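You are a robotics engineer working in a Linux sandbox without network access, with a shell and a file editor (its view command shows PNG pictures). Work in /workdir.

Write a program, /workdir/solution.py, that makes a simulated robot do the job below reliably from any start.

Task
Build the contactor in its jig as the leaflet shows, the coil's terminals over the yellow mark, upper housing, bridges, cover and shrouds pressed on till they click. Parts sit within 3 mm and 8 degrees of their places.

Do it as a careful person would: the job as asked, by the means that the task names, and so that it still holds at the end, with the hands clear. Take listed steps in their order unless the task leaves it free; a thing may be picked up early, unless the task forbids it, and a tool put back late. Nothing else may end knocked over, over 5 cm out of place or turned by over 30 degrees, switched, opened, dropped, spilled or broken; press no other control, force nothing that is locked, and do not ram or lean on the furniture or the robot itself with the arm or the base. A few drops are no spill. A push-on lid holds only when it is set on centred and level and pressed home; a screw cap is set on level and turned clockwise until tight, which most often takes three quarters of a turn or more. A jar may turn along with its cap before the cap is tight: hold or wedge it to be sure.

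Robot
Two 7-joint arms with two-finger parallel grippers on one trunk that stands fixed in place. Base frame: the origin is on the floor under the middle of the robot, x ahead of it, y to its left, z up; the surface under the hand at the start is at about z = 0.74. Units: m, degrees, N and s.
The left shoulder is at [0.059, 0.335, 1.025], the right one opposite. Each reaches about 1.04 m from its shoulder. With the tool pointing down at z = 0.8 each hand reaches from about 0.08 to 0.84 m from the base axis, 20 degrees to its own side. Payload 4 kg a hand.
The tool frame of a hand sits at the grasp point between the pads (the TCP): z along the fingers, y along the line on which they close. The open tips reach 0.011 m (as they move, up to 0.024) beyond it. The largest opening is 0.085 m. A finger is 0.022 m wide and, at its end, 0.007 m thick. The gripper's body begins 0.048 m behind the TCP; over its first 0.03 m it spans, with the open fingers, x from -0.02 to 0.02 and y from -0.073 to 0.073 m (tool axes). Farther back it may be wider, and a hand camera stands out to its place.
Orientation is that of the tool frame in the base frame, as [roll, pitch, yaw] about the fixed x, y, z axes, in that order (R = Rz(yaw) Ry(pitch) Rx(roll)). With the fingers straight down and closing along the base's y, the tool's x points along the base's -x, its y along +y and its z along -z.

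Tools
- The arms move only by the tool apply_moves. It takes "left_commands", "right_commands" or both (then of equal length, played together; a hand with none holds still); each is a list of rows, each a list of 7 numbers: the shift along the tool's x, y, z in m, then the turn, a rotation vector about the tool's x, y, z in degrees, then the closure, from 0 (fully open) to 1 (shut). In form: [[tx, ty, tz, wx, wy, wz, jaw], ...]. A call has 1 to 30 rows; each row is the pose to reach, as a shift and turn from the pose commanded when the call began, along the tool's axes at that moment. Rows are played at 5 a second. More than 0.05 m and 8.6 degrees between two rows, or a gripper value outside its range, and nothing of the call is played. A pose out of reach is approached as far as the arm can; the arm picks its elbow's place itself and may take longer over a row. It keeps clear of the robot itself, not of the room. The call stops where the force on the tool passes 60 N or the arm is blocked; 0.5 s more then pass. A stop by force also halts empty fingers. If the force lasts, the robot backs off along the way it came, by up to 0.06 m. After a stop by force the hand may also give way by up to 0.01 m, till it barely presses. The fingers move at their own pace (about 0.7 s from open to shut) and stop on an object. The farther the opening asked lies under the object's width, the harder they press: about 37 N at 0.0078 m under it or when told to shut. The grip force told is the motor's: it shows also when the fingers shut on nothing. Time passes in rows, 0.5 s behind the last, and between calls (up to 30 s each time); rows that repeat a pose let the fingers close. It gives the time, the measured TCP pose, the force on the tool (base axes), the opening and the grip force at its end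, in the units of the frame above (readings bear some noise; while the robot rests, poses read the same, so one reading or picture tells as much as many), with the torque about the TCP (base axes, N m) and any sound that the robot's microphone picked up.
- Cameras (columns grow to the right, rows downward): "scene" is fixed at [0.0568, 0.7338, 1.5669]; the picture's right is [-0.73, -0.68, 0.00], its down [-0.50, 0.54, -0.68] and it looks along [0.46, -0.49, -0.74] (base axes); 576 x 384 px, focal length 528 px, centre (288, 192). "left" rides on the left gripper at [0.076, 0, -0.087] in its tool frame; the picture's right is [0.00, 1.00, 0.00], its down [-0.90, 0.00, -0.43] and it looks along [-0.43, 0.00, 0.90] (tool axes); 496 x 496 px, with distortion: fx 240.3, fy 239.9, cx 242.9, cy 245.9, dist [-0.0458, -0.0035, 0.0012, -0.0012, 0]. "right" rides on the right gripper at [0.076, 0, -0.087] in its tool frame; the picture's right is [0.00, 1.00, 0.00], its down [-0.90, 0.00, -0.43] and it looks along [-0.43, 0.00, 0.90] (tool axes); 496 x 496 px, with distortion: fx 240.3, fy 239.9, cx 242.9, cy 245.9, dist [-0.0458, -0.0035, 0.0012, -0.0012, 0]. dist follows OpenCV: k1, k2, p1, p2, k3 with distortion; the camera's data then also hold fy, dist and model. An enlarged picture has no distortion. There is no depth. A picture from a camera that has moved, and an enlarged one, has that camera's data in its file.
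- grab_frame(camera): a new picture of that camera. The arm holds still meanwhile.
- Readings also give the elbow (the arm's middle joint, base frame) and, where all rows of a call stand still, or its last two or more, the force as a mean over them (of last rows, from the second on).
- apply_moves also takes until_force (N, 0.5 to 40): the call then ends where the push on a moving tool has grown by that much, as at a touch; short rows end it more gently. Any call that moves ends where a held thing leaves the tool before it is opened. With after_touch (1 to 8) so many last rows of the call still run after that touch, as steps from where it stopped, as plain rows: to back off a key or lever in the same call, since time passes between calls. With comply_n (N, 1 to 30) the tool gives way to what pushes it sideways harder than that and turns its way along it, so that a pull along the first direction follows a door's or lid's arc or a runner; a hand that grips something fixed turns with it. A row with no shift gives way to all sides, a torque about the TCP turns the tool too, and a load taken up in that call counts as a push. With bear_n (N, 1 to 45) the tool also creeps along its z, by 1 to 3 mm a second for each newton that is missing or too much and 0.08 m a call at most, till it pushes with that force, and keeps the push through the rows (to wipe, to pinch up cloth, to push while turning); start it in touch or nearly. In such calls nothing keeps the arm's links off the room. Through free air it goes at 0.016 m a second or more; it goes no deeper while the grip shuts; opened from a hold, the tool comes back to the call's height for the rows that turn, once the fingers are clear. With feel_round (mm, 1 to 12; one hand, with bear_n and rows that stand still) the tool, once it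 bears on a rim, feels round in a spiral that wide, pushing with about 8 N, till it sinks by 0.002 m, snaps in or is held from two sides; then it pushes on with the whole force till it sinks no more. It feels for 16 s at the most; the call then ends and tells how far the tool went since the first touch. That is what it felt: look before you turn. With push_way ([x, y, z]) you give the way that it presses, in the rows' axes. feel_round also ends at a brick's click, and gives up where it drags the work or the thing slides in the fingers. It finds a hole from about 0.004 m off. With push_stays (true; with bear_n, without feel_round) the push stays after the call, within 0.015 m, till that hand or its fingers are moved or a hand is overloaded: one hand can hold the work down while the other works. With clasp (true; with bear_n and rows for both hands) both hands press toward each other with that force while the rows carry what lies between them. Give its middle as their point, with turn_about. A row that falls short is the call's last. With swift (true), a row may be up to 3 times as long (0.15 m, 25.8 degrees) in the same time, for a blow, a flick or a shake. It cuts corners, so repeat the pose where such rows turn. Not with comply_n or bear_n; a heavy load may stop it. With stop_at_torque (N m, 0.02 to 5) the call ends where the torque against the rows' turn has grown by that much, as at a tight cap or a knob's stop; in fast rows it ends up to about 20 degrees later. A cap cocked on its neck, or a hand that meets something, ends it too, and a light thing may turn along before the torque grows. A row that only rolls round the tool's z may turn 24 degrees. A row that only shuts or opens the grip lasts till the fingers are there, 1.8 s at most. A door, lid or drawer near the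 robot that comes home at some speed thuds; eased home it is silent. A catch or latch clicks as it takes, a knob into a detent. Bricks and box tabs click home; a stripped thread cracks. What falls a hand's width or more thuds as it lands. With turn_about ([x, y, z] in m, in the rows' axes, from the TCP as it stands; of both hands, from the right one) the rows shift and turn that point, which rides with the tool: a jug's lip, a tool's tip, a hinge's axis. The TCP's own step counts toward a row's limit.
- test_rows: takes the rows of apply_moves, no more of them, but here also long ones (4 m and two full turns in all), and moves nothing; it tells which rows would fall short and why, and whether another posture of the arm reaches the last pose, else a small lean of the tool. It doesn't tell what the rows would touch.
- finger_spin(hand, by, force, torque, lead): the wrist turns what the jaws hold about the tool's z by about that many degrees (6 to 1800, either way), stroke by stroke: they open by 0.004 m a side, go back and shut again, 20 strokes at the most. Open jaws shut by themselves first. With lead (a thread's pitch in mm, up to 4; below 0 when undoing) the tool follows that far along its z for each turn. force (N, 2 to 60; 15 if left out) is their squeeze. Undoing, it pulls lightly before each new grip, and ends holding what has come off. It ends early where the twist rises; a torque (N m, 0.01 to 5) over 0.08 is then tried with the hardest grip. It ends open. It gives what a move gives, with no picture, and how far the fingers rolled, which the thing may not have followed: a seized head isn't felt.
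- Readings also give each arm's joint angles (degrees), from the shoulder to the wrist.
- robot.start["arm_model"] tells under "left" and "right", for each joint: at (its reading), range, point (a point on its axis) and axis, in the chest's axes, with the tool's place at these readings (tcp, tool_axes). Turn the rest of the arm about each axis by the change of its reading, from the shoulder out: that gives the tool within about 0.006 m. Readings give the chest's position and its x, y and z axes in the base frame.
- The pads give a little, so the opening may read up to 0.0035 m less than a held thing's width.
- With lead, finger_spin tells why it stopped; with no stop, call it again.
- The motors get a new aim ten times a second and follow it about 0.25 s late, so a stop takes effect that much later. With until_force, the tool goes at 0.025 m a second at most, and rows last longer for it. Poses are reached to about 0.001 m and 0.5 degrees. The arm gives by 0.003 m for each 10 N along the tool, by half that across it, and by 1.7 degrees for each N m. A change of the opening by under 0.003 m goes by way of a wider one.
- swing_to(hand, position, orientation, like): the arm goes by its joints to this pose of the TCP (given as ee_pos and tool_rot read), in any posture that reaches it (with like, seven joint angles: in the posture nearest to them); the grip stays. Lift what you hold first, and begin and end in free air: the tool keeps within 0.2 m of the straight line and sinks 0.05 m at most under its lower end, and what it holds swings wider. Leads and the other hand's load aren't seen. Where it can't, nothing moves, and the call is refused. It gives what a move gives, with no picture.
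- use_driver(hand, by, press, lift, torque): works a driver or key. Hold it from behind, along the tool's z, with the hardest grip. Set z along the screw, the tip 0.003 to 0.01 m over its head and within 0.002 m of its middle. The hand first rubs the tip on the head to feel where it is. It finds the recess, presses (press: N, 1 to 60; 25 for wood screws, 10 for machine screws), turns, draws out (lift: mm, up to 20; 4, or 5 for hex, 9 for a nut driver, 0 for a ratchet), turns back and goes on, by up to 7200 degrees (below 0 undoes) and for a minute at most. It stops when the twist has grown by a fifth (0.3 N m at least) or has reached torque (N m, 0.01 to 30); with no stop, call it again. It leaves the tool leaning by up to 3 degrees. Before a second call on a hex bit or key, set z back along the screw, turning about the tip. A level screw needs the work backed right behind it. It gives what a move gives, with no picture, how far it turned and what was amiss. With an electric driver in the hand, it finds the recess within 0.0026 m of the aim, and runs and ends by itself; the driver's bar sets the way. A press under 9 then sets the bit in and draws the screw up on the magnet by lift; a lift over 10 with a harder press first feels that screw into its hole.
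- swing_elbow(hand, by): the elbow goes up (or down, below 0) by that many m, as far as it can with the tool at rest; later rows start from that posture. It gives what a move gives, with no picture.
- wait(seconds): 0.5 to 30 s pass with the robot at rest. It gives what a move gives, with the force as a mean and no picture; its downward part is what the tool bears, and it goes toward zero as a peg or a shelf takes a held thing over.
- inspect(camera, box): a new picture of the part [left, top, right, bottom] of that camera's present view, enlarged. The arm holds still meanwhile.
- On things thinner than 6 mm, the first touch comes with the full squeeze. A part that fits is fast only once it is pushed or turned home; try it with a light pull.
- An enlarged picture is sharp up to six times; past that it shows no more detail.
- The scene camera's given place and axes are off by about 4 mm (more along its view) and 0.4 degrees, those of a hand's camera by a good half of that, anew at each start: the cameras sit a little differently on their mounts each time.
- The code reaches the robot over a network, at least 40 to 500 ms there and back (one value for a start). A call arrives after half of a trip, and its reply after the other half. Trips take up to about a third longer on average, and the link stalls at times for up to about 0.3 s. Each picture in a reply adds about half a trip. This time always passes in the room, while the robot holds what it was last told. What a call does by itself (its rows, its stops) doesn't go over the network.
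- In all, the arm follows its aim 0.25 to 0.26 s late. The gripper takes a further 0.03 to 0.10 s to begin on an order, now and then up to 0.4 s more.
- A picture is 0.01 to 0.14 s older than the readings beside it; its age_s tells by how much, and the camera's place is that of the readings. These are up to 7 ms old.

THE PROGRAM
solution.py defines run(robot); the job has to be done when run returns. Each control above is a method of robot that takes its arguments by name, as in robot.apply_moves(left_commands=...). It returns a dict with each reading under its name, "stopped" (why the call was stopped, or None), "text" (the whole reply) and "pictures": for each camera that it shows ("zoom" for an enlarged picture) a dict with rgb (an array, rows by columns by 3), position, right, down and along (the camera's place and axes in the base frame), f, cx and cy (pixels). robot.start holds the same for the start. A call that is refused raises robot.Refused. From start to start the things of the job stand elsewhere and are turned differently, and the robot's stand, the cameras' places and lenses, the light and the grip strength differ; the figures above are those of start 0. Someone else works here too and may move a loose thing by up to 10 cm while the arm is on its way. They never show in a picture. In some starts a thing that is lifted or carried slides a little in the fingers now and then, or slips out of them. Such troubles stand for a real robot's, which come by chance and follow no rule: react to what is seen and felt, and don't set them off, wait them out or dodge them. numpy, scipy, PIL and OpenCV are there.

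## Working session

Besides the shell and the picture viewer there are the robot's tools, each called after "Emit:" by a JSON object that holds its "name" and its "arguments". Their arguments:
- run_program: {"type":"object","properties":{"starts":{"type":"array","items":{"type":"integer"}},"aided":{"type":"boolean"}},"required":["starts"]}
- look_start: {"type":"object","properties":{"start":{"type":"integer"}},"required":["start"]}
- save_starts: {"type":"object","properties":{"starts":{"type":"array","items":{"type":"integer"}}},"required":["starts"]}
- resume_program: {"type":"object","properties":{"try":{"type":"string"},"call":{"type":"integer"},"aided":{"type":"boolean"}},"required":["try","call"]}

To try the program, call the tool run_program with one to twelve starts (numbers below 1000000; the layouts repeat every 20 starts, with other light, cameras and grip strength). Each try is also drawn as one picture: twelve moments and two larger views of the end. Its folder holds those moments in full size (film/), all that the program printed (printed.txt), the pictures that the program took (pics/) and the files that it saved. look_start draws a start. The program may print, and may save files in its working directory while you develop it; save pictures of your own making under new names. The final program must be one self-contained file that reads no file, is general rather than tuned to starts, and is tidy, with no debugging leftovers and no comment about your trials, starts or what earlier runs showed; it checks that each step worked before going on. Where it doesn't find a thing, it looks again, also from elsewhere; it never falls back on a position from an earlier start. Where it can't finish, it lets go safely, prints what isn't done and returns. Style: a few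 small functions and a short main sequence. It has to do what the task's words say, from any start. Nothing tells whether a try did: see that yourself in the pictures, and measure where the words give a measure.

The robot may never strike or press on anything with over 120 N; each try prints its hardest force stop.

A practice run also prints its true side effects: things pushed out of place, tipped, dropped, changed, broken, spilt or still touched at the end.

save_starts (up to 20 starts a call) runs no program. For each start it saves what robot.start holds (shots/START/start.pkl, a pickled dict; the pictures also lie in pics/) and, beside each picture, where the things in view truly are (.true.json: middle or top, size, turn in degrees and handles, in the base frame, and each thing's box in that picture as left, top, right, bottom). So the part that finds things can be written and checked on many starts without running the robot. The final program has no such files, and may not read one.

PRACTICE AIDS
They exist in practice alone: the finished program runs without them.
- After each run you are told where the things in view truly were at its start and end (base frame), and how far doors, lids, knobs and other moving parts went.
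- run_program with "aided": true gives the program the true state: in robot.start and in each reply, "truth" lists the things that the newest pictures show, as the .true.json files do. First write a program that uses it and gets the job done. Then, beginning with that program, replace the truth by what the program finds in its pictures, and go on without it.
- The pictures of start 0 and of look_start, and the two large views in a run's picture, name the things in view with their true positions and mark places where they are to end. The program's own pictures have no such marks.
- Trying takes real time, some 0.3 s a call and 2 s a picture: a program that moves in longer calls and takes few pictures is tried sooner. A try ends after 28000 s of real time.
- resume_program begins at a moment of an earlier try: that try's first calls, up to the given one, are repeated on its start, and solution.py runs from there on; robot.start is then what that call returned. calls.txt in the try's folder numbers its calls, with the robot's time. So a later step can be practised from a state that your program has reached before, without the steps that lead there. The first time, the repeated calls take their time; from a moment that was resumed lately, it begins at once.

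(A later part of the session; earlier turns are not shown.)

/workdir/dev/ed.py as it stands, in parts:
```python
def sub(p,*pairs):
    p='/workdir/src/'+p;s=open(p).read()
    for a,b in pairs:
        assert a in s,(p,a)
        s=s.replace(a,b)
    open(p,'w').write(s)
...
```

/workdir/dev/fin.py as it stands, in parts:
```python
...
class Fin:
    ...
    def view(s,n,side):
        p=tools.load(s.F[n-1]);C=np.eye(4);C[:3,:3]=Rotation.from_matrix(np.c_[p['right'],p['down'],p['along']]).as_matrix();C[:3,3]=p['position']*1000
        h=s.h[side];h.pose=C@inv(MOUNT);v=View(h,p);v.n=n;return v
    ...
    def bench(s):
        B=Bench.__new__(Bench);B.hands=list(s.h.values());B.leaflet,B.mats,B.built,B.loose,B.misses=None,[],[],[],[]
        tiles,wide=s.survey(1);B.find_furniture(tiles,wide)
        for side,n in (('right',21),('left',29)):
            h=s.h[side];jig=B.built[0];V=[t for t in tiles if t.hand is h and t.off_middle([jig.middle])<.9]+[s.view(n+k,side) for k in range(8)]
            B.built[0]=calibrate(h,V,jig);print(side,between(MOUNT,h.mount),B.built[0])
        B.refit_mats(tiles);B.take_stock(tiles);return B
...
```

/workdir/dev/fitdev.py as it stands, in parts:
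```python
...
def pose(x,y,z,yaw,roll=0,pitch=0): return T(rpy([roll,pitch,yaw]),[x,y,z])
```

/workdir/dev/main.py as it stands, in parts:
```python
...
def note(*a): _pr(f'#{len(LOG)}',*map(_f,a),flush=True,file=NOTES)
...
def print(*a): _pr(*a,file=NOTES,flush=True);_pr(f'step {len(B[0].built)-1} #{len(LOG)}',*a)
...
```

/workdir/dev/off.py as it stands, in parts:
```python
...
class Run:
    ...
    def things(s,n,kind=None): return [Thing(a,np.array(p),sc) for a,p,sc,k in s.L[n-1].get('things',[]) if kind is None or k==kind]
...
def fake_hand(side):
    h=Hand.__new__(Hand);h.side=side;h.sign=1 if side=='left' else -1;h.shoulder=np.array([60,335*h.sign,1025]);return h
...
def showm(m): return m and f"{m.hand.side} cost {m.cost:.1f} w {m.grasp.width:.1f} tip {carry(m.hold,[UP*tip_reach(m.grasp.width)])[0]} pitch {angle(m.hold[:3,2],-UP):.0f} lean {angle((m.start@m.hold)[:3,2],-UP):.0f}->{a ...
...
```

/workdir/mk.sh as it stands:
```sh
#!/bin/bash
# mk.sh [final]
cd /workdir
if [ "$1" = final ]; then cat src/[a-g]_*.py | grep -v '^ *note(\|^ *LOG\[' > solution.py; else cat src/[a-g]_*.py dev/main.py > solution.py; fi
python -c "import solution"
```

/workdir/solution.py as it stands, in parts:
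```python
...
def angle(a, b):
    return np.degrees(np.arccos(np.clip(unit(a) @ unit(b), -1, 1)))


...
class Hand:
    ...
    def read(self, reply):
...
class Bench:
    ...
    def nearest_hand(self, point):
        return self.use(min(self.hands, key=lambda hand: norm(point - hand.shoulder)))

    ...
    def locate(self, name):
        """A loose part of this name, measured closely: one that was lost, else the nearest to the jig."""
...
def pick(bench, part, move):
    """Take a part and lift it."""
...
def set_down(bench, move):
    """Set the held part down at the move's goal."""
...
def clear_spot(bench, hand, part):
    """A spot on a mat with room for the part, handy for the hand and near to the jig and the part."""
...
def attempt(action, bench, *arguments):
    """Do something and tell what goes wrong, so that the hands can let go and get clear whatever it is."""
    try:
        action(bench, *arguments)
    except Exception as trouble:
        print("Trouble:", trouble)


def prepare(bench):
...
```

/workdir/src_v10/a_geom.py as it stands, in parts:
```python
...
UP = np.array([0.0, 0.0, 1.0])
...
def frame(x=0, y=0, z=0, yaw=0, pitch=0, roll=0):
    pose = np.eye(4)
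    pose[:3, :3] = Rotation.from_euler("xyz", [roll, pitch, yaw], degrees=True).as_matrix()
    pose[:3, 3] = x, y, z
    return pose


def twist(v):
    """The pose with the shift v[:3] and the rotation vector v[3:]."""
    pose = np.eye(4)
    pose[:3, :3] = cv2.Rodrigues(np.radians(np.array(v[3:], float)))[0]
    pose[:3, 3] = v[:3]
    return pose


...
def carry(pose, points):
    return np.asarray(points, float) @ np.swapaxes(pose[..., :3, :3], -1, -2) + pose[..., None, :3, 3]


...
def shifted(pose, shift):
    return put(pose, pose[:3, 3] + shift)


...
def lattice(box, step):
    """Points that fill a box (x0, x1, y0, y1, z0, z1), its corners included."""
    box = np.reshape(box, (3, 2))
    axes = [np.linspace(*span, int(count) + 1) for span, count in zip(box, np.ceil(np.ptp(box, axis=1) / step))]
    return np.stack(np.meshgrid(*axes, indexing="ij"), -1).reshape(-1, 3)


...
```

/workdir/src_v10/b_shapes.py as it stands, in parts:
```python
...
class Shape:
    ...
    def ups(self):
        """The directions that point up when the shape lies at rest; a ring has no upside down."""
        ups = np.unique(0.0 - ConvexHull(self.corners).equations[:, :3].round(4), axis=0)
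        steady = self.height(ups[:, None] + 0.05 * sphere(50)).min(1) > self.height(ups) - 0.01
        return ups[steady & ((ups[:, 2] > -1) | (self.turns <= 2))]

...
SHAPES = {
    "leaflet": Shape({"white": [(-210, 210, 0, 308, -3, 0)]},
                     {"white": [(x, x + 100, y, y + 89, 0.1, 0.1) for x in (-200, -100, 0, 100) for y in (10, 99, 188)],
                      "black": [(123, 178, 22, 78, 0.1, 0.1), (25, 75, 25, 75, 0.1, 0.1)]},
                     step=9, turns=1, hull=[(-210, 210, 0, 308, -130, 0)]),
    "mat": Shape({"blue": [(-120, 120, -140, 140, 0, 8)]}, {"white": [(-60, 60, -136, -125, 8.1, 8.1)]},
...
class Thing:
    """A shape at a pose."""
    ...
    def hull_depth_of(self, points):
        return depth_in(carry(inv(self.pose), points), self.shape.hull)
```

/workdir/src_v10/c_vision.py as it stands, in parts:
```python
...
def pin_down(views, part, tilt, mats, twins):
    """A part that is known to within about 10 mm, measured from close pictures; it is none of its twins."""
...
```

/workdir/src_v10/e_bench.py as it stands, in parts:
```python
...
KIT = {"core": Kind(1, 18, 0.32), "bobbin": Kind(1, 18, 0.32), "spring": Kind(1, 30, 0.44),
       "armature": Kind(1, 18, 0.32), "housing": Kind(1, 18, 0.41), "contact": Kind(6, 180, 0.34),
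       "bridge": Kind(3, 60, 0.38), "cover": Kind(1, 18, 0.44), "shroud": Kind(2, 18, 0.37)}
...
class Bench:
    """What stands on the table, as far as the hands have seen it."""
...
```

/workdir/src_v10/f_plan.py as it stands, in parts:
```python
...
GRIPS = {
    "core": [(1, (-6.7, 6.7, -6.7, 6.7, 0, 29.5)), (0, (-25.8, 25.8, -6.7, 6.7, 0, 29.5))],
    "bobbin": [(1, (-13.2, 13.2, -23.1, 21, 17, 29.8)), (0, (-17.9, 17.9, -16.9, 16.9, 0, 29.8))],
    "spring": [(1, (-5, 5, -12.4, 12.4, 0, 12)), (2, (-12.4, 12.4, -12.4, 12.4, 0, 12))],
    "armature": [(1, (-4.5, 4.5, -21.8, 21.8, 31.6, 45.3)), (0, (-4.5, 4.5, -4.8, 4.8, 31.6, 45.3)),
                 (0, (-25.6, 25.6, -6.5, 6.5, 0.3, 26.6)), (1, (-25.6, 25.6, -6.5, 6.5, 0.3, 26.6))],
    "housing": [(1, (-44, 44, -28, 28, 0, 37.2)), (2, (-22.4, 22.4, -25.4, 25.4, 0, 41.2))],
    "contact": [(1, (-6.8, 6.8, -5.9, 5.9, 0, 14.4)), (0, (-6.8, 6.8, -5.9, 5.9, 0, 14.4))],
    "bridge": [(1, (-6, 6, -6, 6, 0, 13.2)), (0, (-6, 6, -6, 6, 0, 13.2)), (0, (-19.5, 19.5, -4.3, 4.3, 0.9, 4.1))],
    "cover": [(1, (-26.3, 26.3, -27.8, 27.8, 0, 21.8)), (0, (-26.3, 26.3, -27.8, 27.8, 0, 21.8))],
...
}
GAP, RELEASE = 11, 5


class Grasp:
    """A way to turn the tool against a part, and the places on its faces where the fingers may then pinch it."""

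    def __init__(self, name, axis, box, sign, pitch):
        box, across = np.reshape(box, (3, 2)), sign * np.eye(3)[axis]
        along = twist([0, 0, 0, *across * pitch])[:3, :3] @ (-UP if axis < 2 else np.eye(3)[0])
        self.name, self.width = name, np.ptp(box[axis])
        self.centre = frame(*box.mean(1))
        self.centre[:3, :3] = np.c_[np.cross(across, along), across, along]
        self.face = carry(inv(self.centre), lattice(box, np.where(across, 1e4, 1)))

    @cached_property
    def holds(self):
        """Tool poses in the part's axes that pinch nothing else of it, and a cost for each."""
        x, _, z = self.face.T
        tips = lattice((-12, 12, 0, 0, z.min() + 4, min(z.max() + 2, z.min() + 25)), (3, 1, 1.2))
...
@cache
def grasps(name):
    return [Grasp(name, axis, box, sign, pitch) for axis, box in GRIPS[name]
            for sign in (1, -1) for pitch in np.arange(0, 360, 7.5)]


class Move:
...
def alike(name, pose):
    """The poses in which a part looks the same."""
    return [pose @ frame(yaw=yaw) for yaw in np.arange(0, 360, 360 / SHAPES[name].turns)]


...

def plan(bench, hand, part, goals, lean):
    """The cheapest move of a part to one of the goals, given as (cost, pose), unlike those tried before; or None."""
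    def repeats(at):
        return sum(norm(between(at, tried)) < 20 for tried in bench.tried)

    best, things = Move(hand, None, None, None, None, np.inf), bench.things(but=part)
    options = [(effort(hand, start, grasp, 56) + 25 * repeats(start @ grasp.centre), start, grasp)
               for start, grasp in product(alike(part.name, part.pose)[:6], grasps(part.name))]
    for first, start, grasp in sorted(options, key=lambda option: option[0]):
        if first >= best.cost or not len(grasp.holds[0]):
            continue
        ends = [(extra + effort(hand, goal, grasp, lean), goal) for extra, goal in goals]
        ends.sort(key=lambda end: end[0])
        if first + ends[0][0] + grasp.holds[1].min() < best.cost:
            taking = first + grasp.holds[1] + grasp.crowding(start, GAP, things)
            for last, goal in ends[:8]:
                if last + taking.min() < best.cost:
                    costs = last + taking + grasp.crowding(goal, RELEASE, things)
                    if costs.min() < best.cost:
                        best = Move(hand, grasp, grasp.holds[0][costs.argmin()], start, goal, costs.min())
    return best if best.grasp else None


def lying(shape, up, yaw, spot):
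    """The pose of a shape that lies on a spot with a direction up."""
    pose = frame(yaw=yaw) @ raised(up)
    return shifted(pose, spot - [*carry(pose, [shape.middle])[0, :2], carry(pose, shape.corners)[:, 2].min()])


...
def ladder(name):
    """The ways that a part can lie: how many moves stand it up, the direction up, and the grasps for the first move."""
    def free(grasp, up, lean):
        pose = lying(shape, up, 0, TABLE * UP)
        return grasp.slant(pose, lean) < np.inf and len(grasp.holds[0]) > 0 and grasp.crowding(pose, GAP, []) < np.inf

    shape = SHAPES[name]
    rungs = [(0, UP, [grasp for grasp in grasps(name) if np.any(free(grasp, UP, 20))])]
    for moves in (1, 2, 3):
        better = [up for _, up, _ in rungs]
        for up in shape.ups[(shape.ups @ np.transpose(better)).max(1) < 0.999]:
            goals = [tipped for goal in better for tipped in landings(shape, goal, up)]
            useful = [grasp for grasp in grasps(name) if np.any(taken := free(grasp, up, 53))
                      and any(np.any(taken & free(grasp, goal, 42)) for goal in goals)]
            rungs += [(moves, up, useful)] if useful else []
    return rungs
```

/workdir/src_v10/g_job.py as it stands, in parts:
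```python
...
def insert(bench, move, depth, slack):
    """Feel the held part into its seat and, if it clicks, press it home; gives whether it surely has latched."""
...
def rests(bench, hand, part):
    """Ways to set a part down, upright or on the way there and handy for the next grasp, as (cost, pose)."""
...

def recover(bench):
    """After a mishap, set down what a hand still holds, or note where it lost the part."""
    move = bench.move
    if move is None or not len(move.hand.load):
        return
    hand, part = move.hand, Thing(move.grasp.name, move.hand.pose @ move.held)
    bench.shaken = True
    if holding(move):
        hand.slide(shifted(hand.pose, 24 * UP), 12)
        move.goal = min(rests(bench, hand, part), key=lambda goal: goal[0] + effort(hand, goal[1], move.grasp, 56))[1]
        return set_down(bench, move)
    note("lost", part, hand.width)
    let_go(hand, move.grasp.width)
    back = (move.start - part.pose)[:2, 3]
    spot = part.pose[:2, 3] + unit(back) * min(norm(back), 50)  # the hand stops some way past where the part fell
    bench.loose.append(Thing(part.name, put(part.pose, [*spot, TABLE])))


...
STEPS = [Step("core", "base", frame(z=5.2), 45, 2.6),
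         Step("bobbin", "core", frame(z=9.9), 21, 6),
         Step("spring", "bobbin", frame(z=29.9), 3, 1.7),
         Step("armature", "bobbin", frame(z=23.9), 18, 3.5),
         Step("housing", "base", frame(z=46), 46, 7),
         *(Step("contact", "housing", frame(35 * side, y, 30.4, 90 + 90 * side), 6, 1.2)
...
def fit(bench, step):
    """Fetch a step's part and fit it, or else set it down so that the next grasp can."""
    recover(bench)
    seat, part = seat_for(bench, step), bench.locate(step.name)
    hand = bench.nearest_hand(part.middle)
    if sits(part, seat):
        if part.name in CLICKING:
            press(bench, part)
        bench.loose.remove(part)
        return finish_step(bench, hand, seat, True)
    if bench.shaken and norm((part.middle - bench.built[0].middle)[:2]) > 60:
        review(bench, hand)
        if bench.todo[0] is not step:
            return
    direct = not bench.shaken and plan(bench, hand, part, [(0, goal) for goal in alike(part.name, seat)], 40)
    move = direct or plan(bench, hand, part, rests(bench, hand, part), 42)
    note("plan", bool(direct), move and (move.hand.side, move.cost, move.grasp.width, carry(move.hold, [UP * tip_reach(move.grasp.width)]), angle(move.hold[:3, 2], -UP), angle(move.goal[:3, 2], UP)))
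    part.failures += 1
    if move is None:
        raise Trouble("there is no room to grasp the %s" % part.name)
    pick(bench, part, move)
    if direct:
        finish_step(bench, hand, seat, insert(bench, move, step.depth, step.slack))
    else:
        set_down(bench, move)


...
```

View /tmp/z.png

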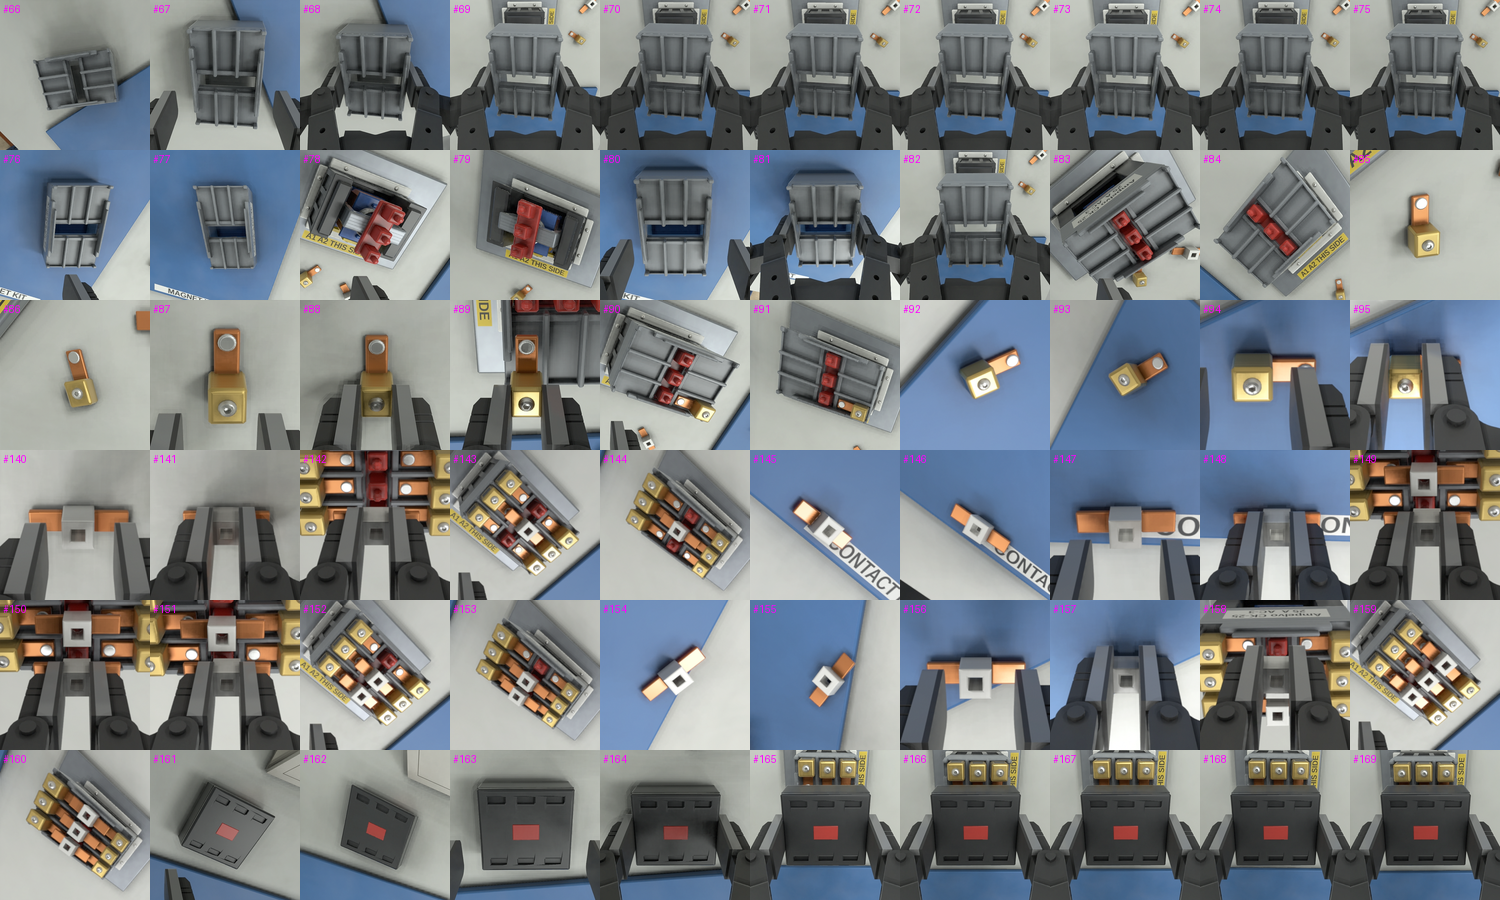

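```bash
cd /workdir && cat > dev/t_room.py <<'E'
import sys;sys.path.insert(0,'/workdir/dev')
from off import *
def bench_at(n,jig=(590,25)):
    B=Bench.__new__(Bench);B.hands=[fake_hand('left'),fake_hand('right')];B.tried=[];B.loose=[];B.misses=[]
    B.leaflet=Thing('leaflet',frame(jig[0]+130,jig[1],740,-90,0,60.5))
    B.mats=[Thing('mat',frame(jig[0],jig[1]+340,740,-90)),Thing('mat',frame(jig[0],jig[1]-270,740,-90))]
    B.built=[Thing('base',frame(*jig,750.3,-90))]
    for s in STEPS[:n]:
        host=next(t for t in B.built if t.name==s.host);B.built.append(Thing(s.name,host.pose@s.place))
    return B
def tryplan(B,part):
    B.loose=[part];hand=min(B.hands,key=lambda h:norm(part.middle-h.shoulder))
    return plan(B,hand,part,rests(B,hand,part),42)
if __name__=='__main__':
    from fin import Fin
    R=Fin('039_start338');B=bench_at(10)
    print(B.built[-1],B.leaflet)
    V=[R.view(168,'left'),R.view(169,'left')]
    part=Thing('contact',lying(SHAPES['contact'],np.array([1.,0,0]),0,np.array([511,53,740.])),1,True)
    seen=pin_down(V,part,180,B.mats,[]);print(seen,seen.pose)
    t=time.time();print(showm(tryplan(B,seen)),time.time()-t)
    for yaw in range(0,180,15):
        part=Thing('contact',lying(SHAPES['contact'],np.array([1.,0,0]),yaw,np.array([511,53,740.])),1,True)
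        print(yaw,part.pose[:3,1],showm(tryplan(B,part)))
    for name in KIT: print(name,[(m,u.round(2).tolist(),len(g)) for m,u,g in ladder(name)],len(SHAPES[name].ups))
E
python dev/t_room.py; python - <<'E'
import sys;sys.path.insert(0,'/workdir/dev')
from off import *
R=Run('037_start'+sorted(glob.glob('/workdir/runs/037_*'))[0].split('start')[1])
for t in R.things(40,0)+R.things(40,1): print(t,t.pose[:3,3])
E
```

```text
<contact 0.00 (590.0 -1.8 833.9) yaw 90.0 tilt 0.0> <leaflet 0.00 (852.4 25.0 842.0) yaw -90.0 tilt 60.5>
<contact 0.49 (511.9 51.2 755.0) yaw -84.4 tilt 90.0> [[  0.     0.97   0.23 510.25]
 [ -0.    -0.23   0.97  44.15]
 [  1.    -0.     0.   746.8 ]
 [  0.     0.     0.     1.  ]]
None 4.673160791397095
0 [-0.  1.  0.] left cost 51.4 w 11.8 tip [0.83 0.   7.68] pitch 60 lean 30->40 goal tilt 20
15 [-0.26  0.97  0.  ] left cost 42.9 w 11.8 tip [2.94 0.   5.89] pitch 45 lean 45->25 goal tilt 20
30 [-0.5   0.87  0.  ] left cost 40.4 w 11.8 tip [0.83 0.   7.68] pitch 60 lean 30->40 goal tilt 20
45 [-0.71  0.71  0.  ] left cost 40.6 w 11.8 tip [2.94 0.   5.89] pitch 45 lean 45->25 goal tilt 20
60 [-0.87  0.5   0.  ] left cost 52.5 w 11.8 tip [4.51 0.   8.14] pitch 38 lean 52->37 goal tilt 0
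75 [-0.97  0.26  0.  ] None
90 [-1. -0.  0.] left cost 190.2 w 11.8 tip [ 5.45  0.   10.58] pitch 127 lean 38->38 goal tilt 90
105 [-0.97 -0.26  0.  ] left cost 184.2 w 11.8 tip [0.41 0.   7.03] pitch 112 lean 23->23 goal tilt 90
120 [-0.87 -0.5   0.  ] left cost 171.5 w 11.8 tip [-1.55  0.    1.35] pitch 97 lean 8->8 goal tilt 90
135 [-0.71 -0.71  0.  ] left cost 162.5 w 11.8 tip [-1.84  0.    7.2 ] pitch 90 lean 0->0 goal tilt 90
150 [-0.5  -0.87  0.  ] left cost 162.1 w 11.8 tip [-1.84  0.    7.2 ] pitch 90 lean 0->0 goal tilt 90
165 [-0.26 -0.97  0.  ] left cost 161.9 w 11.8 tip [-1.84  0.    7.2 ] pitch 90 lean 0->0 goal tilt 90
core [(0, [0.0, 0.0, 1.0], 20), (1, [-1.0, 0.0, 0.0], 8), (1, [0.0, -1.0, 0.0], 7), (1, [0.0, 1.0, 0.0], 7), (1, [1.0, 0.0, 0.0], 8), (2, [0.0, 0.0, -1.0], 32)] 6
bobbin [(0, [0.0, 0.0, 1.0], 20), (1, [-1.0, 0.0, 0.0], 8), (1, [0.0, -1.0, 0.0], 8), (1, [0.0, 0.99, 0.11], 8), (1, [1.0, 0.0, 0.0], 8), (2, [0.0, 0.0, -1.0], 28)] 6
spring [(0, [0.0, 0.0, 1.0], 10), (1, [-1.0, 0.0, 0.0], 7), (1, [1.0, 0.0, 0.0], 7), (2, [-0.76, -0.65, 0.0], 16), (2, [-0.76, 0.65, 0.0], 16), (2, [-0.65, -0.76, 0.0], 14), (2, [-0.65, 0.76, 0.0], 14), (2, [0.0, -1.0, 0.0], 8), (2, [0.0, 1.0, 0.0], 8), (2, [0.65, -0.76, 0.0], 14), (2, [0.65, 0.76, 0.0], 14), (2, [0.76, -0.65, 0.0], 16), (2, [0.76, 0.65, 0.0], 16)] 13
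armature [(0, [0.0, 0.0, 1.0], 30), (1, [-1.0, 0.0, 0.0], 16), (1, [0.0, -0.86, 0.52], 20), (1, [0.0, 0.86, 0.52], 20), (1, [1.0, 0.0, 0.0], 16), (2, [-0.75, -0.42, -0.5], 26), (2, [-0.75, 0.42, -0.5], 26), (2, [-0.73, 0.0, -0.68], 25), (2, [-0.69, -0.7, -0.21], 34), (2, [-0.69, 0.7, -0.21], 34), (2, [-0.67, -0.74, 0.0], 14), (2, [-0.67, 0.74, 0.0], 14), (2, [0.0, 0.0, -1.0], 4), (2, [0.67, -0.74, 0.0], 14), (2, [0.67, 0.74, 0.0], 14), (2, [0.69, -0.7, -0.21], 34), (2, [0.73, 0.0, -0.68], 25), (2, [0.75, -0.42, -0.5], 26), (2, [0.75, 0.42, -0.5], 26)] 19
housing [(0, [0.0, 0.0, 1.0], 10), (1, [-1.0, 0.0, 0.0], 8), (1, [1.0, 0.0, 0.0], 8), (2, [0.0, -1.0, 0.0], 16), (2, [0.0, 0.0, -1.0], 8), (2, [0.0, 1.0, 0.0], 16)] 6
contact [(0, [0.0, 0.0, 1.0], 20), (1, [0.0, -1.0, 0.0], 7), (1, [0.0, 1.0, 0.0], 7), (1, [1.0, 0.0, 0.0], 7), (2, [0.0, 0.0, -1.0], 7), (3, [-0.59, 0.0, -0.81], 21)] 6
bridge [(0, [0.0, 0.0, 1.0], 20), (1, [0.0, -1.0, 0.0], 5), (1, [0.0, 1.0, 0.0], 5), (2, [0.0, 0.0, -1.0], 14)] 4
cover [(0, [0.0, 0.0, 1.0], 20), (1, [-1.0, 0.0, 0.0], 8), (1, [0.0, -1.0, 0.0], 8), (1, [0.0, 1.0, 0.0], 8), (1, [1.0, 0.0, 0.0], 8), (2, [0.0, 0.0, -1.0], 12)] 6
shroud [(0, [0.0, 0.0, 1.0], 20), (1, [-1.0, 0.0, 0.0], 1), (1, [-0.99, 0.0, 0.16], 3), (1, [0.0, -1.0, 0.0], 8), (1, [0.0, -1.0, 0.03], 8), (1, [0.0, 1.0, 0.03], 8), (1, [0.0, 1.0, 0.0], 8), (1, [0.99, 0.0, 0.16], 3), (1, [1.0, 0.0, 0.0], 1), (2, [0.0, 0.0, -1.0], 14)] 10
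<leaflet 0.42 (800.2 -43.2 842.0) yaw -84.2 tilt 60.5> [668.44 -56.48 740.  ]
<mat 0.40 (460.0 -284.6 744.0) yaw -90.0 tilt 0.0> [ 460.03 -284.61  740.  ]
<mat 0.38 (456.9 238.3 744.0) yaw -88.9 tilt 0.0> [456.91 238.35 740.  ]
<base 0.59 (490.2 -24.8 769.6) yaw -89.9 tilt 0.0> [490.19 -24.82 750.  ]
```

```bash
cd /workdir && cat > dev/t_room2.py <<'E'
import os;os.environ['OMP_NUM_THREADS']='1';os.environ['OPENBLAS_NUM_THREADS']='1'
import sys;sys.path.insert(0,'/workdir/dev')
from t_room import *
import t_room
def cases(name,n,count,seed=0):
    rng=np.random.default_rng(seed);B=bench_at(n);sh=SHAPES[name];out=[]
    while len(out)<count:
        up=sh.ups[rng.integers(len(sh.ups))];r=sh.radius
        x,y=rng.uniform(-75-r,75+r),rng.uniform(-100-r,100+r);z=750.3 if abs(x)<50 and abs(y)<75 else 740
        p=Thing(name,lying(sh,up,rng.uniform(0,360),np.array([590+x,25+y,z+.05])),1,True)
        if max(t.hull_depth_of(carry(p.pose,np.vstack([sh.edges,sh.faces,sh.corners]))).max() for t in B.things())<0.3: out.append((p,up,(x,y,z)))
    return B,out
if __name__=='__main__':
    for a in sys.argv[1:]:
        name,n,c=a.split(':');B,C=cases(name,int(n),int(c));t=time.time();bad=[]
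        for i,(p,up,xyz) in enumerate(C):
            if tryplan(B,p) is None: bad.append((i,up.round(1).tolist(),np.round(xyz).tolist()))
        print(name,len(bad),'of',len(C),'%.0fs'%(time.time()-t));[print('   ',b) for b in bad];sys.stdout.flush()
E
(timeout 280 python dev/t_room2.py contact:8:50 > /tmp/a.txt &  timeout 280 python dev/t_room2.py bridge:12:25 shroud:15:15 >/tmp/b.txt; wait); cat /tmp/a.txt /tmp/b.txt
```

```text
contact 9 of 50 77s
    (12, [0.0, 0.0, -1.0], [-71.0, 54.0, 740.0])
    (21, [0.0, 1.0, 0.0], [-25.0, -99.0, 740.0])
    (27, [-0.6, 0.0, -0.8], [-19.0, 97.0, 740.0])
    (31, [0.0, -1.0, 0.0], [-21.0, -103.0, 740.0])
    (33, [0.0, -1.0, 0.0], [76.0, 63.0, 740.0])
    (35, [0.0, 0.0, -1.0], [15.0, -71.0, 750.0])
    (40, [0.0, 0.0, -1.0], [-72.0, -22.0, 740.0])
    (46, [0.0, 1.0, 0.0], [-79.0, -6.0, 740.0])
    (48, [1.0, 0.0, 0.0], [47.0, -14.0, 750.0])
bridge 0 of 25 67s
shroud 1 of 15 38s
    (10, [0.0, 0.0, 1.0], [91.0, -16.0, 740.0])
```

```bash
cd /workdir && python - <<'E'
import sys;sys.path.insert(0,'dev')
from ed import *
sub('f_plan.py',('''    "contact": [(1, (-6.8, 6.8, -5.9, 5.9, 0, 14.4)), (0, (-6.8, 6.8, -5.9, 5.9, 0, 14.4))],
''','''    "contact": [(axis, (-6.8, 6.8, -5.9, 5.9, 0, 14.4)) for axis in (1, 0, 2)],
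'''))
E
cat > dev/t_room3.py <<'E'
import sys;sys.path.insert(0,'/workdir/dev')
from t_room2 import *
name,n,c=sys.argv[1].split(':');B,C=cases(name,int(n),int(c));I=list(map(int,sys.argv[2:])) or range(len(C))
for i in I:
    p,up,xyz=C[i];m=tryplan(B,p);print(i,up.round(1),np.round(xyz),showm(m))
    if m is None:
        for skew in (18,-18,36,-36):
            q=Thing(name,shifted(frame(yaw=skew)@shifted(p.pose,-p.middle),p.middle),1,True);print('     ',skew,showm(tryplan(B,q)))
    sys.stdout.flush()
E
(timeout 280 python dev/t_room3.py contact:8:50 12 21 27 31 33 > /tmp/a.txt &  timeout 280 python dev/t_room3.py contact:8:50 35 40 46 48 >/tmp/b.txt; wait); cat /tmp/a.txt /tmp/b.txt
```

```text
12 [ 0.  0. -1.] [-71.  54. 740.] None
      18 None
      -18 None
      36 left cost 332.9 w 11.8 tip [-0.53  0.    3.21] pitch 172 lean 8->8 goal tilt 180
      -36 left cost 201.5 w 11.8 tip [1.65 0.   5.55] pitch 135 lean 45->25 goal tilt 110
21 [0. 1. 0.] [-25. -99. 740.] right cost 180.1 w 14.4 tip [12.   -1.37  7.2 ] pitch 90 lean 0->0 goal tilt 90
27 [-0.6  0.  -0.8] [-19.  97. 740.] None
      18 left cost 327.3 w 11.8 tip [0.   0.   5.13] pitch 180 lean 36->0 goal tilt 180
      -18 left cost 530.9 w 11.8 tip [ 0.91  0.   -2.16] pitch 112 lean 31->31 goal tilt 144
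      36 left cost 323.4 w 11.8 tip [0.   0.   6.25] pitch 180 lean 36->0 goal tilt 180
      -36 left cost 344.9 w 11.8 tip [-2.94  0.    8.51] pitch 135 lean 9->25 goal tilt 160
31 [ 0. -1.  0.] [ -21. -103.  740.] right cost 165.0 w 14.4 tip [3.   1.37 7.2 ] pitch 90 lean 0->0 goal tilt 90
33 [ 0. -1.  0.] [ 76.  63. 740.] None
      18 left cost 166.4 w 14.4 tip [3.   1.37 7.2 ] pitch 90 lean 0->0 goal tilt 90
      -18 left cost 170.4 w 13.6 tip [ 0.    2.46 16.2 ] pitch 90 lean 0->0 goal tilt 90
      36 left cost 163.9 w 14.4 tip [3.   2.46 7.2 ] pitch 90 lean 0->0 goal tilt 90
      -36 left cost 174.8 w 13.6 tip [ 0.    0.65 16.36] pitch 97 lean 8->8 goal tilt 90
35 [ 0.  0. -1.] [ 15. -71. 750.] None
      18 None
      -18 None
      36 right cost 210.3 w 11.8 tip [1.41 0.   5.37] pitch 142 lean 37->33 goal tilt 110
      -36 right cost 332.1 w 11.8 tip [-8.68  0.    9.56] pitch 165 lean 15->15 goal tilt 180
40 [ 0.  0. -1.] [-72. -22. 740.] None
      18 None
      -18 None
      36 left cost 373.9 w 11.8 tip [1.69 0.   4.48] pitch 142 lean 38->38 goal tilt 180
      -36 None
46 [0. 1. 0.] [-79.  -6. 740.] left cost 168.2 w 14.4 tip [ 6.   -1.37  7.2 ] pitch 90 lean 0->0 goal tilt 90
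48 [1. 0. 0.] [ 47. -14. 750.] None
      18 None
      -18 left cost 182.3 w 11.8 tip [-3.44  0.   18.85] pitch 83 lean 7->7 goal tilt 90
      36 left cost 189.3 w 14.4 tip [-1.21  8.92  7.2 ] pitch 90 lean 7->7 goal tilt 90
      -36 left cost 169.5 w 11.8 tip [-3.   0.  16.2] pitch 90 lean 0->0 goal tilt 90
```

```bash
cd /workdir && python - <<'E'
import sys;sys.path.insert(0,'dev')
from ed import *
sub('f_plan.py',('''GAP, RELEASE = 11, 5
''','''GAP, RELEASE = 11, 5
SQUARE, SKEWS = (0, 0, 0), (-36, -18, 18, 36)
'''),
('''    """A way to turn the tool against a part, and the places on its faces where the fingers may then pinch it."""

    def __init__(self, name, axis, box, sign, pitch):
''','''    """A way to turn the tool against a part, and the places on its faces where the fingers may then pinch it.

    The skew, a rotation vector in the part's axes, turns the fingers off the faces so that they pinch their edges.
    """

    def __init__(self, name, axis, box, sign, pitch, skew):
'''),
('''        self.name, self.width = name, np.ptp(box[axis])
        self.centre = frame(*box.mean(1))
        self.centre[:3, :3] = np.c_[np.cross(across, along), across, along]
        self.face = carry(inv(self.centre), lattice(box, np.where(across, 1e4, 1)))
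''','''        self.centre = twist([*box.mean(1), *skew])
        self.centre[:3, :3] = self.centre[:3, :3] @ np.c_[np.cross(across, along), across, along]
        self.face = carry(inv(self.centre), lattice(box, np.where(across, 1e4, 1)))
        self.name, self.width = name, np.ptp(self.face[:, 1])
'''),
('''def grasps(name):
    return [Grasp(name, axis, box, sign, pitch) for axis, box in GRIPS[name]
''','''def grasps(name, skew):
    return [Grasp(name, axis, box, sign, pitch, skew) for axis, box in GRIPS[name]
'''),
('def plan(bench, hand, part, goals, lean):','def plan(bench, hand, part, goals, lean, skews=(0,)):'),
('''               for start, grasp in product(alike(part.name, part.pose)[:6], grasps(part.name))]
''','''               for start, skew in product(alike(part.name, part.pose)[:6], skews)
               for grasp in grasps(part.name, tuple(skew * start[2, :3]))]
'''),
('for grasp in grasps(name) if np.any(free(grasp, UP, 20))','for grasp in grasps(name, SQUARE) if np.any(free(grasp, UP, 20))'),
('for grasp in grasps(name) if np.any(taken','for grasp in grasps(name, SQUARE) if np.any(taken'))
sub('g_job.py',('''def recover(bench):''','''def plan_rest(bench, hand, part):
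    """A move that sets a part down on a mat; with no room for the hand at its faces, it is taken by its edges."""
    goals = rests(bench, hand, part)
    return plan(bench, hand, part, goals, 42) or plan(bench, hand, part, goals, 42, SKEWS)


def recover(bench):'''),
('move = direct or plan(bench, hand, part, rests(bench, hand, part), 42)','move = direct or plan_rest(bench, hand, part)'))
E
sed -i 's/return plan(B,hand,part,rests(B,hand,part),42)/return plan_rest(B,hand,part)/' dev/t_room.py
cat > dev/t_room3.py <<'E'
import sys;sys.path.insert(0,'/workdir/dev')
from t_room2 import *
name,n,c=sys.argv[1].split(':');B,C=cases(name,int(n),int(c));I=list(map(int,sys.argv[2:])) or range(len(C))
for i in I:
    p,up,xyz=C[i];t=time.time();m=tryplan(B,p);print(i,up.round(1),np.round(xyz),showm(m),'%.0fs'%(time.time()-t))
    sys.stdout.flush()
E
(timeout 280 python dev/t_room3.py contact:8:50 12 21 27 31 33 35 40 46 48 > /tmp/a.txt &  (timeout 280 python dev/t_room3.py shroud:15:15 10; timeout 200 python dev/t_room.py | head -9) >/tmp/b.txt; wait); cat /tmp/a.txt /tmp/b.txt
```

```text
12 [ 0.  0. -1.] [-71.  54. 740.] left cost 355.3 w 17.5 tip [-7.12 -5.17 -1.05] pitch 142 lean 37->37 goal tilt 180 14s
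21 [0. 1. 0.] [-25. -99. 740.] right cost 180.1 w 14.4 tip [12.   -1.37  7.2 ] pitch 90 lean 0->0 goal tilt 90 2s
27 [-0.6  0.  -0.8] [-19.  97. 740.] left cost 333.4 w 17.2 tip [-0.4 -0.4  4.6] pitch 168 lean 29->12 goal tilt 180 10s
31 [ 0. -1.  0.] [ -21. -103.  740.] right cost 165.0 w 14.4 tip [3.   1.37 7.2 ] pitch 90 lean 0->0 goal tilt 90 1s
33 [ 0. -1.  0.] [ 76.  63. 740.] None 8s
35 [ 0.  0. -1.] [ 15. -71. 750.] right cost 331.2 w 17.9 tip [-5.32 -7.32  7.46] pitch 173 lean 8->8 goal tilt 180 4s
40 [ 0.  0. -1.] [-72. -22. 740.] left cost 335.1 w 17.9 tip [-5.23  7.2   8.57] pitch 173 lean 7->7 goal tilt 180 6s
46 [0. 1. 0.] [-79.  -6. 740.] left cost 168.2 w 14.4 tip [ 6.   -1.37  7.2 ] pitch 90 lean 0->0 goal tilt 90 1s
48 [1. 0. 0.] [ 47. -14. 750.] left cost 171.5 w 18.0 tip [-3.    5.29 14.48] pitch 90 lean 0->0 goal tilt 90 9s
10 [0. 0. 1.] [ 91. -16. 740.] left cost 15.7 w 45.7 tip [-7.05 -9.71 16.4 ] pitch 0 lean 0->0 goal tilt 0 18s
<contact 0.00 (590.0 -1.8 833.9) yaw 90.0 tilt 0.0> <leaflet 0.00 (852.4 25.0 842.0) yaw -90.0 tilt 60.5>
<contact 0.49 (511.9 51.2 755.0) yaw -84.4 tilt 90.0> [[  0.     0.97   0.23 510.25]
 [ -0.    -0.23   0.97  44.15]
 [  1.    -0.     0.   746.8 ]
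 [  0.     0.     0.     1.  ]]
left cost 163.2 w 14.4 tip [-1.84 -0.    7.2 ] pitch 90 lean 0->0 goal tilt 90 4.350632667541504
0 [-0.  1.  0.] left cost 51.4 w 11.8 tip [0.83 0.   7.68] pitch 60 lean 30->40 goal tilt 20
15 [-0.26  0.97  0.  ] left cost 42.9 w 11.8 tip [2.94 0.   5.89] pitch 45 lean 45->25 goal tilt 20
30 [-0.5   0.87  0.  ] left cost 40.4 w 11.8 tip [0.83 0.   7.68] pitch 60 lean 30->40 goal tilt 20
```

```bash
cd /workdir && cat > dev/skew.py <<'E'


def skewed(bench,name,skews,tries=2):
    for _ in range(tries):
        recover(bench);part=bench.locate(name);hand=bench.nearest_hand(part.middle)
        move=plan(bench,hand,part,rests(bench,hand,part),42,skews);note('skewed',part,skews,move and move.grasp.width)
        if not move: return
        try:
            pick(bench,part,move);note('LIFTED',hand.width);set_down(bench,move);note('SET');break
        except Trouble as t: note('T',t)
    recover(bench);note('AFTER',bench.locate(name))
def lay(bench,name,ups):
    for _ in range(3):
        recover(bench);part=bench.locate(name);hand=bench.nearest_hand(part.middle);spot=clear_spot(bench,hand,part)
        if min(angle(part.pose[2,:3],u) for u in ups)<15: return part
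        move=plan(bench,hand,part,[(0,lying(part.shape,np.array(u,float),yaw,spot)) for u in ups for yaw in range(0,360,20)],54)
        note('lay',name,bool(move))
        if not move: return part
        try: pick(bench,part,move);set_down(bench,move)
        except Trouble as t: note('T',t)
    return part
def axis2(bench):
    part=bench.locate('contact');hand=bench.nearest_hand(part.middle);G=grasps('contact',SQUARE);keep=list(G)
    goals=rests(bench,hand,part)
    G[:]=[g for g in G if abs(g.width-14.4)<.1]
    move=plan(bench,hand,part,goals,42);G[:]=keep;note('axis2',part,move and move.grasp.width)
    pick(bench,part,move);note('LIFTED',hand.width);set_down(bench,move);note('AFTER',bench.locate('contact'))
def only(bench,name):
    first=bench.locate(name)
    for p in bench.loose:
        if p.name==name and p is not first: p.failures=9
def build(bench):
    prepare(bench);only(bench,'contact')
    for job in [(skewed,'contact',(18,)),(skewed,'contact',(-36,)),(lay,'contact',[(1,0,0)]),(axis2,),(skewed,'contact',(36,)),(lay,'contact',[(0,0,-1)]),(skewed,'contact',(36,-36)),(skewed,'shroud',(18,-18))]:
        note('=== ',job[1:]);bench.tried=[];attempt(job[0],bench,*job[1:])
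E
./mk.sh && python - <<'E'
s=open('/workdir/solution.py').read();open('/workdir/solution.py','w').write(s+open('/workdir/dev/skew.py').read())
E
python -c "import solution"; cat dev/main.py
```

```text
import json,time,os
np.set_printoptions(precision=1,suppress=True,linewidth=200)
LOG=[];CLOCK=[0];TRUTH=[None];_vi=View.__init__
def _v(s,hand,pic):
    _vi(s,hand,pic);LOG.append(dict(side=hand.side,tool=hand.pose.tolist(),mount=hand.mount.tolist(),width=hand.width,white=hand.white.tolist(),truth=TRUTH[0],things=[(t.name,t.pose.tolist(),float(t.score),k) for k,L in enumerate((B[0].leaflet and [B[0].leaflet]+B[0].mats or [],B[0].built,B[0].loose)) for t in L]))
View.__init__=_v
Thing.__repr__=lambda t:f"<{t.name} {t.score:.2f} ({t.middle[0]:.1f} {t.middle[1]:.1f} {t.middle[2]:.1f}) yaw {bearing(t.pose[:3,0]):.1f} tilt {t.tilt:.1f}>"
def _f(x):
    if isinstance(x,(float,np.floating)): return f'{x:.2f}'
    if isinstance(x,(tuple,list)): return '('+' '.join(map(_f,x))+')'
    return str(x).replace('\n',' ')
NOTES=None
def note(*a): _pr(f'#{len(LOG)}',*map(_f,a),flush=True,file=NOTES)
_pr=print;B=[None]
def print(*a): _pr(*a,file=NOTES,flush=True);_pr(f'step {len(B[0].built)-1} #{len(LOG)}',*a)
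_rd=Hand.read;_bi=Bench.__init__;_run=run
def _read(s,r):
    CLOCK[0]=r.get('clock')
    if r.get('heard') or (r.get('stopped') and 'as was asked' not in r['stopped']): note('!',CLOCK[0],r.get('heard'),(r.get('stopped') or '')[:90])
    return _rd(s,r)
Hand.read=_read
def _init(s,*r): B[0]=s;_bi(s,*r)
Bench.__init__=_init
def run(robot):
    global NOTES
    NOTES=open('notes.txt','w');_in=robot.inspect;t0=time.time()
    def ins(**k):
        r=_in(**k);TRUTH[0]=r.get('truth')
        if r.get('heard'): note('! inspect',r['heard'])
        return r
    robot.inspect=ins
    try: _run(robot)
    finally:
        note('real',time.time()-t0,'cpu',time.process_time(),'MB',__import__('resource').getrusage(0).ru_maxrss//1000);json.dump(dict(log=LOG),open('log.json','w'))
_tv=Hand.travel
def _travel(s,goal,*a):
    try: _tv(s,goal,*a)
    except Trouble:
        note('FELL SHORT',between(s.pose,goal),np.array(s.joints),s.posture(goal),goal[:3,3],LAST[0]);raise
Hand.travel=_travel
LAST=[None];_pl=Hand.play
def _play(s,poses,*a,**o):
    r=_pl(s,poses,*a,**o);LAST[0]=r['text'][:400];return r
Hand.play=_play
```

Emit:
{"name": "run_program", "arguments": {"starts": [338], "aided": true}}

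```text
start 338: the program ran to its end; ended at 362 s after 200 calls; force stops 0; side effects: none; picture: runs/040_start338/film.png
truly, at the start (base frame, m): magnet core middle [0.502, 0.213, 0.763], turned 38.0 degrees; blue bobbin middle [0.723, 0.363, 0.761], turned 20.0 degrees; return spring middle [0.542, 0.312, 0.754], turned 124.0 degrees; red armature middle [0.433, 0.308, 0.774], turned -164.0 degrees; fixed contact middle [0.448, 0.069, 0.747], turned 66.0 degrees; fixed contact middle [0.532, -0.24, 0.755], turned -88.0 degrees; fixed contact middle [0.544, -0.384, 0.747], turned 22.0 degrees; fixed contact middle [0.386, -0.269, 0.747], turned 51.0 degrees; fixed contact middle [0.493, 0.004, 0.747], turned 73.0 degrees; fixed contact middle [0.666, -0.321, 0.755], turned 116.0 degrees; upper housing middle [0.542, 0.472, 0.766], turned -17.0 degrees; contact bridge middle [0.684, -0.172, 0.755], turned 100.0 degrees; contact bridge middle [0.605, -0.122, 0.754], turned 57.0 degrees; contact bridge middle [0.502, -0.325, 0.755], turned -24.0 degrees; arc cover middle [0.702, 0.464, 0.755], turned -155.0 degrees; terminal shroud middle [0.683, -0.23, 0.755], turned -59.0 degrees
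truly, at the end (base frame, m): magnet core middle [0.502, 0.213, 0.763], turned 38.0 degrees; blue bobbin middle [0.724, 0.363, 0.761], turned 20.0 degrees; return spring middle [0.542, 0.312, 0.754], turned 124.0 degrees; red armature middle [0.433, 0.308, 0.774], turned -164.0 degrees; fixed contact middle [0.448, 0.069, 0.747], turned 66.0 degrees; fixed contact middle [0.532, -0.24, 0.755], turned -88.0 degrees; fixed contact middle [0.544, -0.384, 0.747], turned 22.0 degrees; fixed contact middle [0.386, -0.269, 0.747], turned 51.0 degrees; fixed contact middle [0.64, 0.269, 0.755], turned -159.0 degrees; fixed contact middle [0.666, -0.321, 0.755], turned 116.0 degrees; upper housing middle [0.542, 0.472, 0.766], turned -17.0 degrees; contact bridge middle [0.684, -0.172, 0.755], turned 100.0 degrees; contact bridge middle [0.605, -0.122, 0.754], turned 57.0 degrees; contact bridge middle [0.502, -0.325, 0.755], turned -24.0 degrees; arc cover middle [0.702, 0.465, 0.755], turned -155.0 degrees; terminal shroud middle [0.683, -0.23, 0.755], turned -59.0 degrees
step 0 #54 Trouble: 'NoneType' object has no attribute 'hand'
step 0 #77 Not fitted: core, bobbin, spring, armature, housing, contact, contact, contact, contact, contact, contact, bridge, bridge, bridge, cover, shroud, shroud
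```

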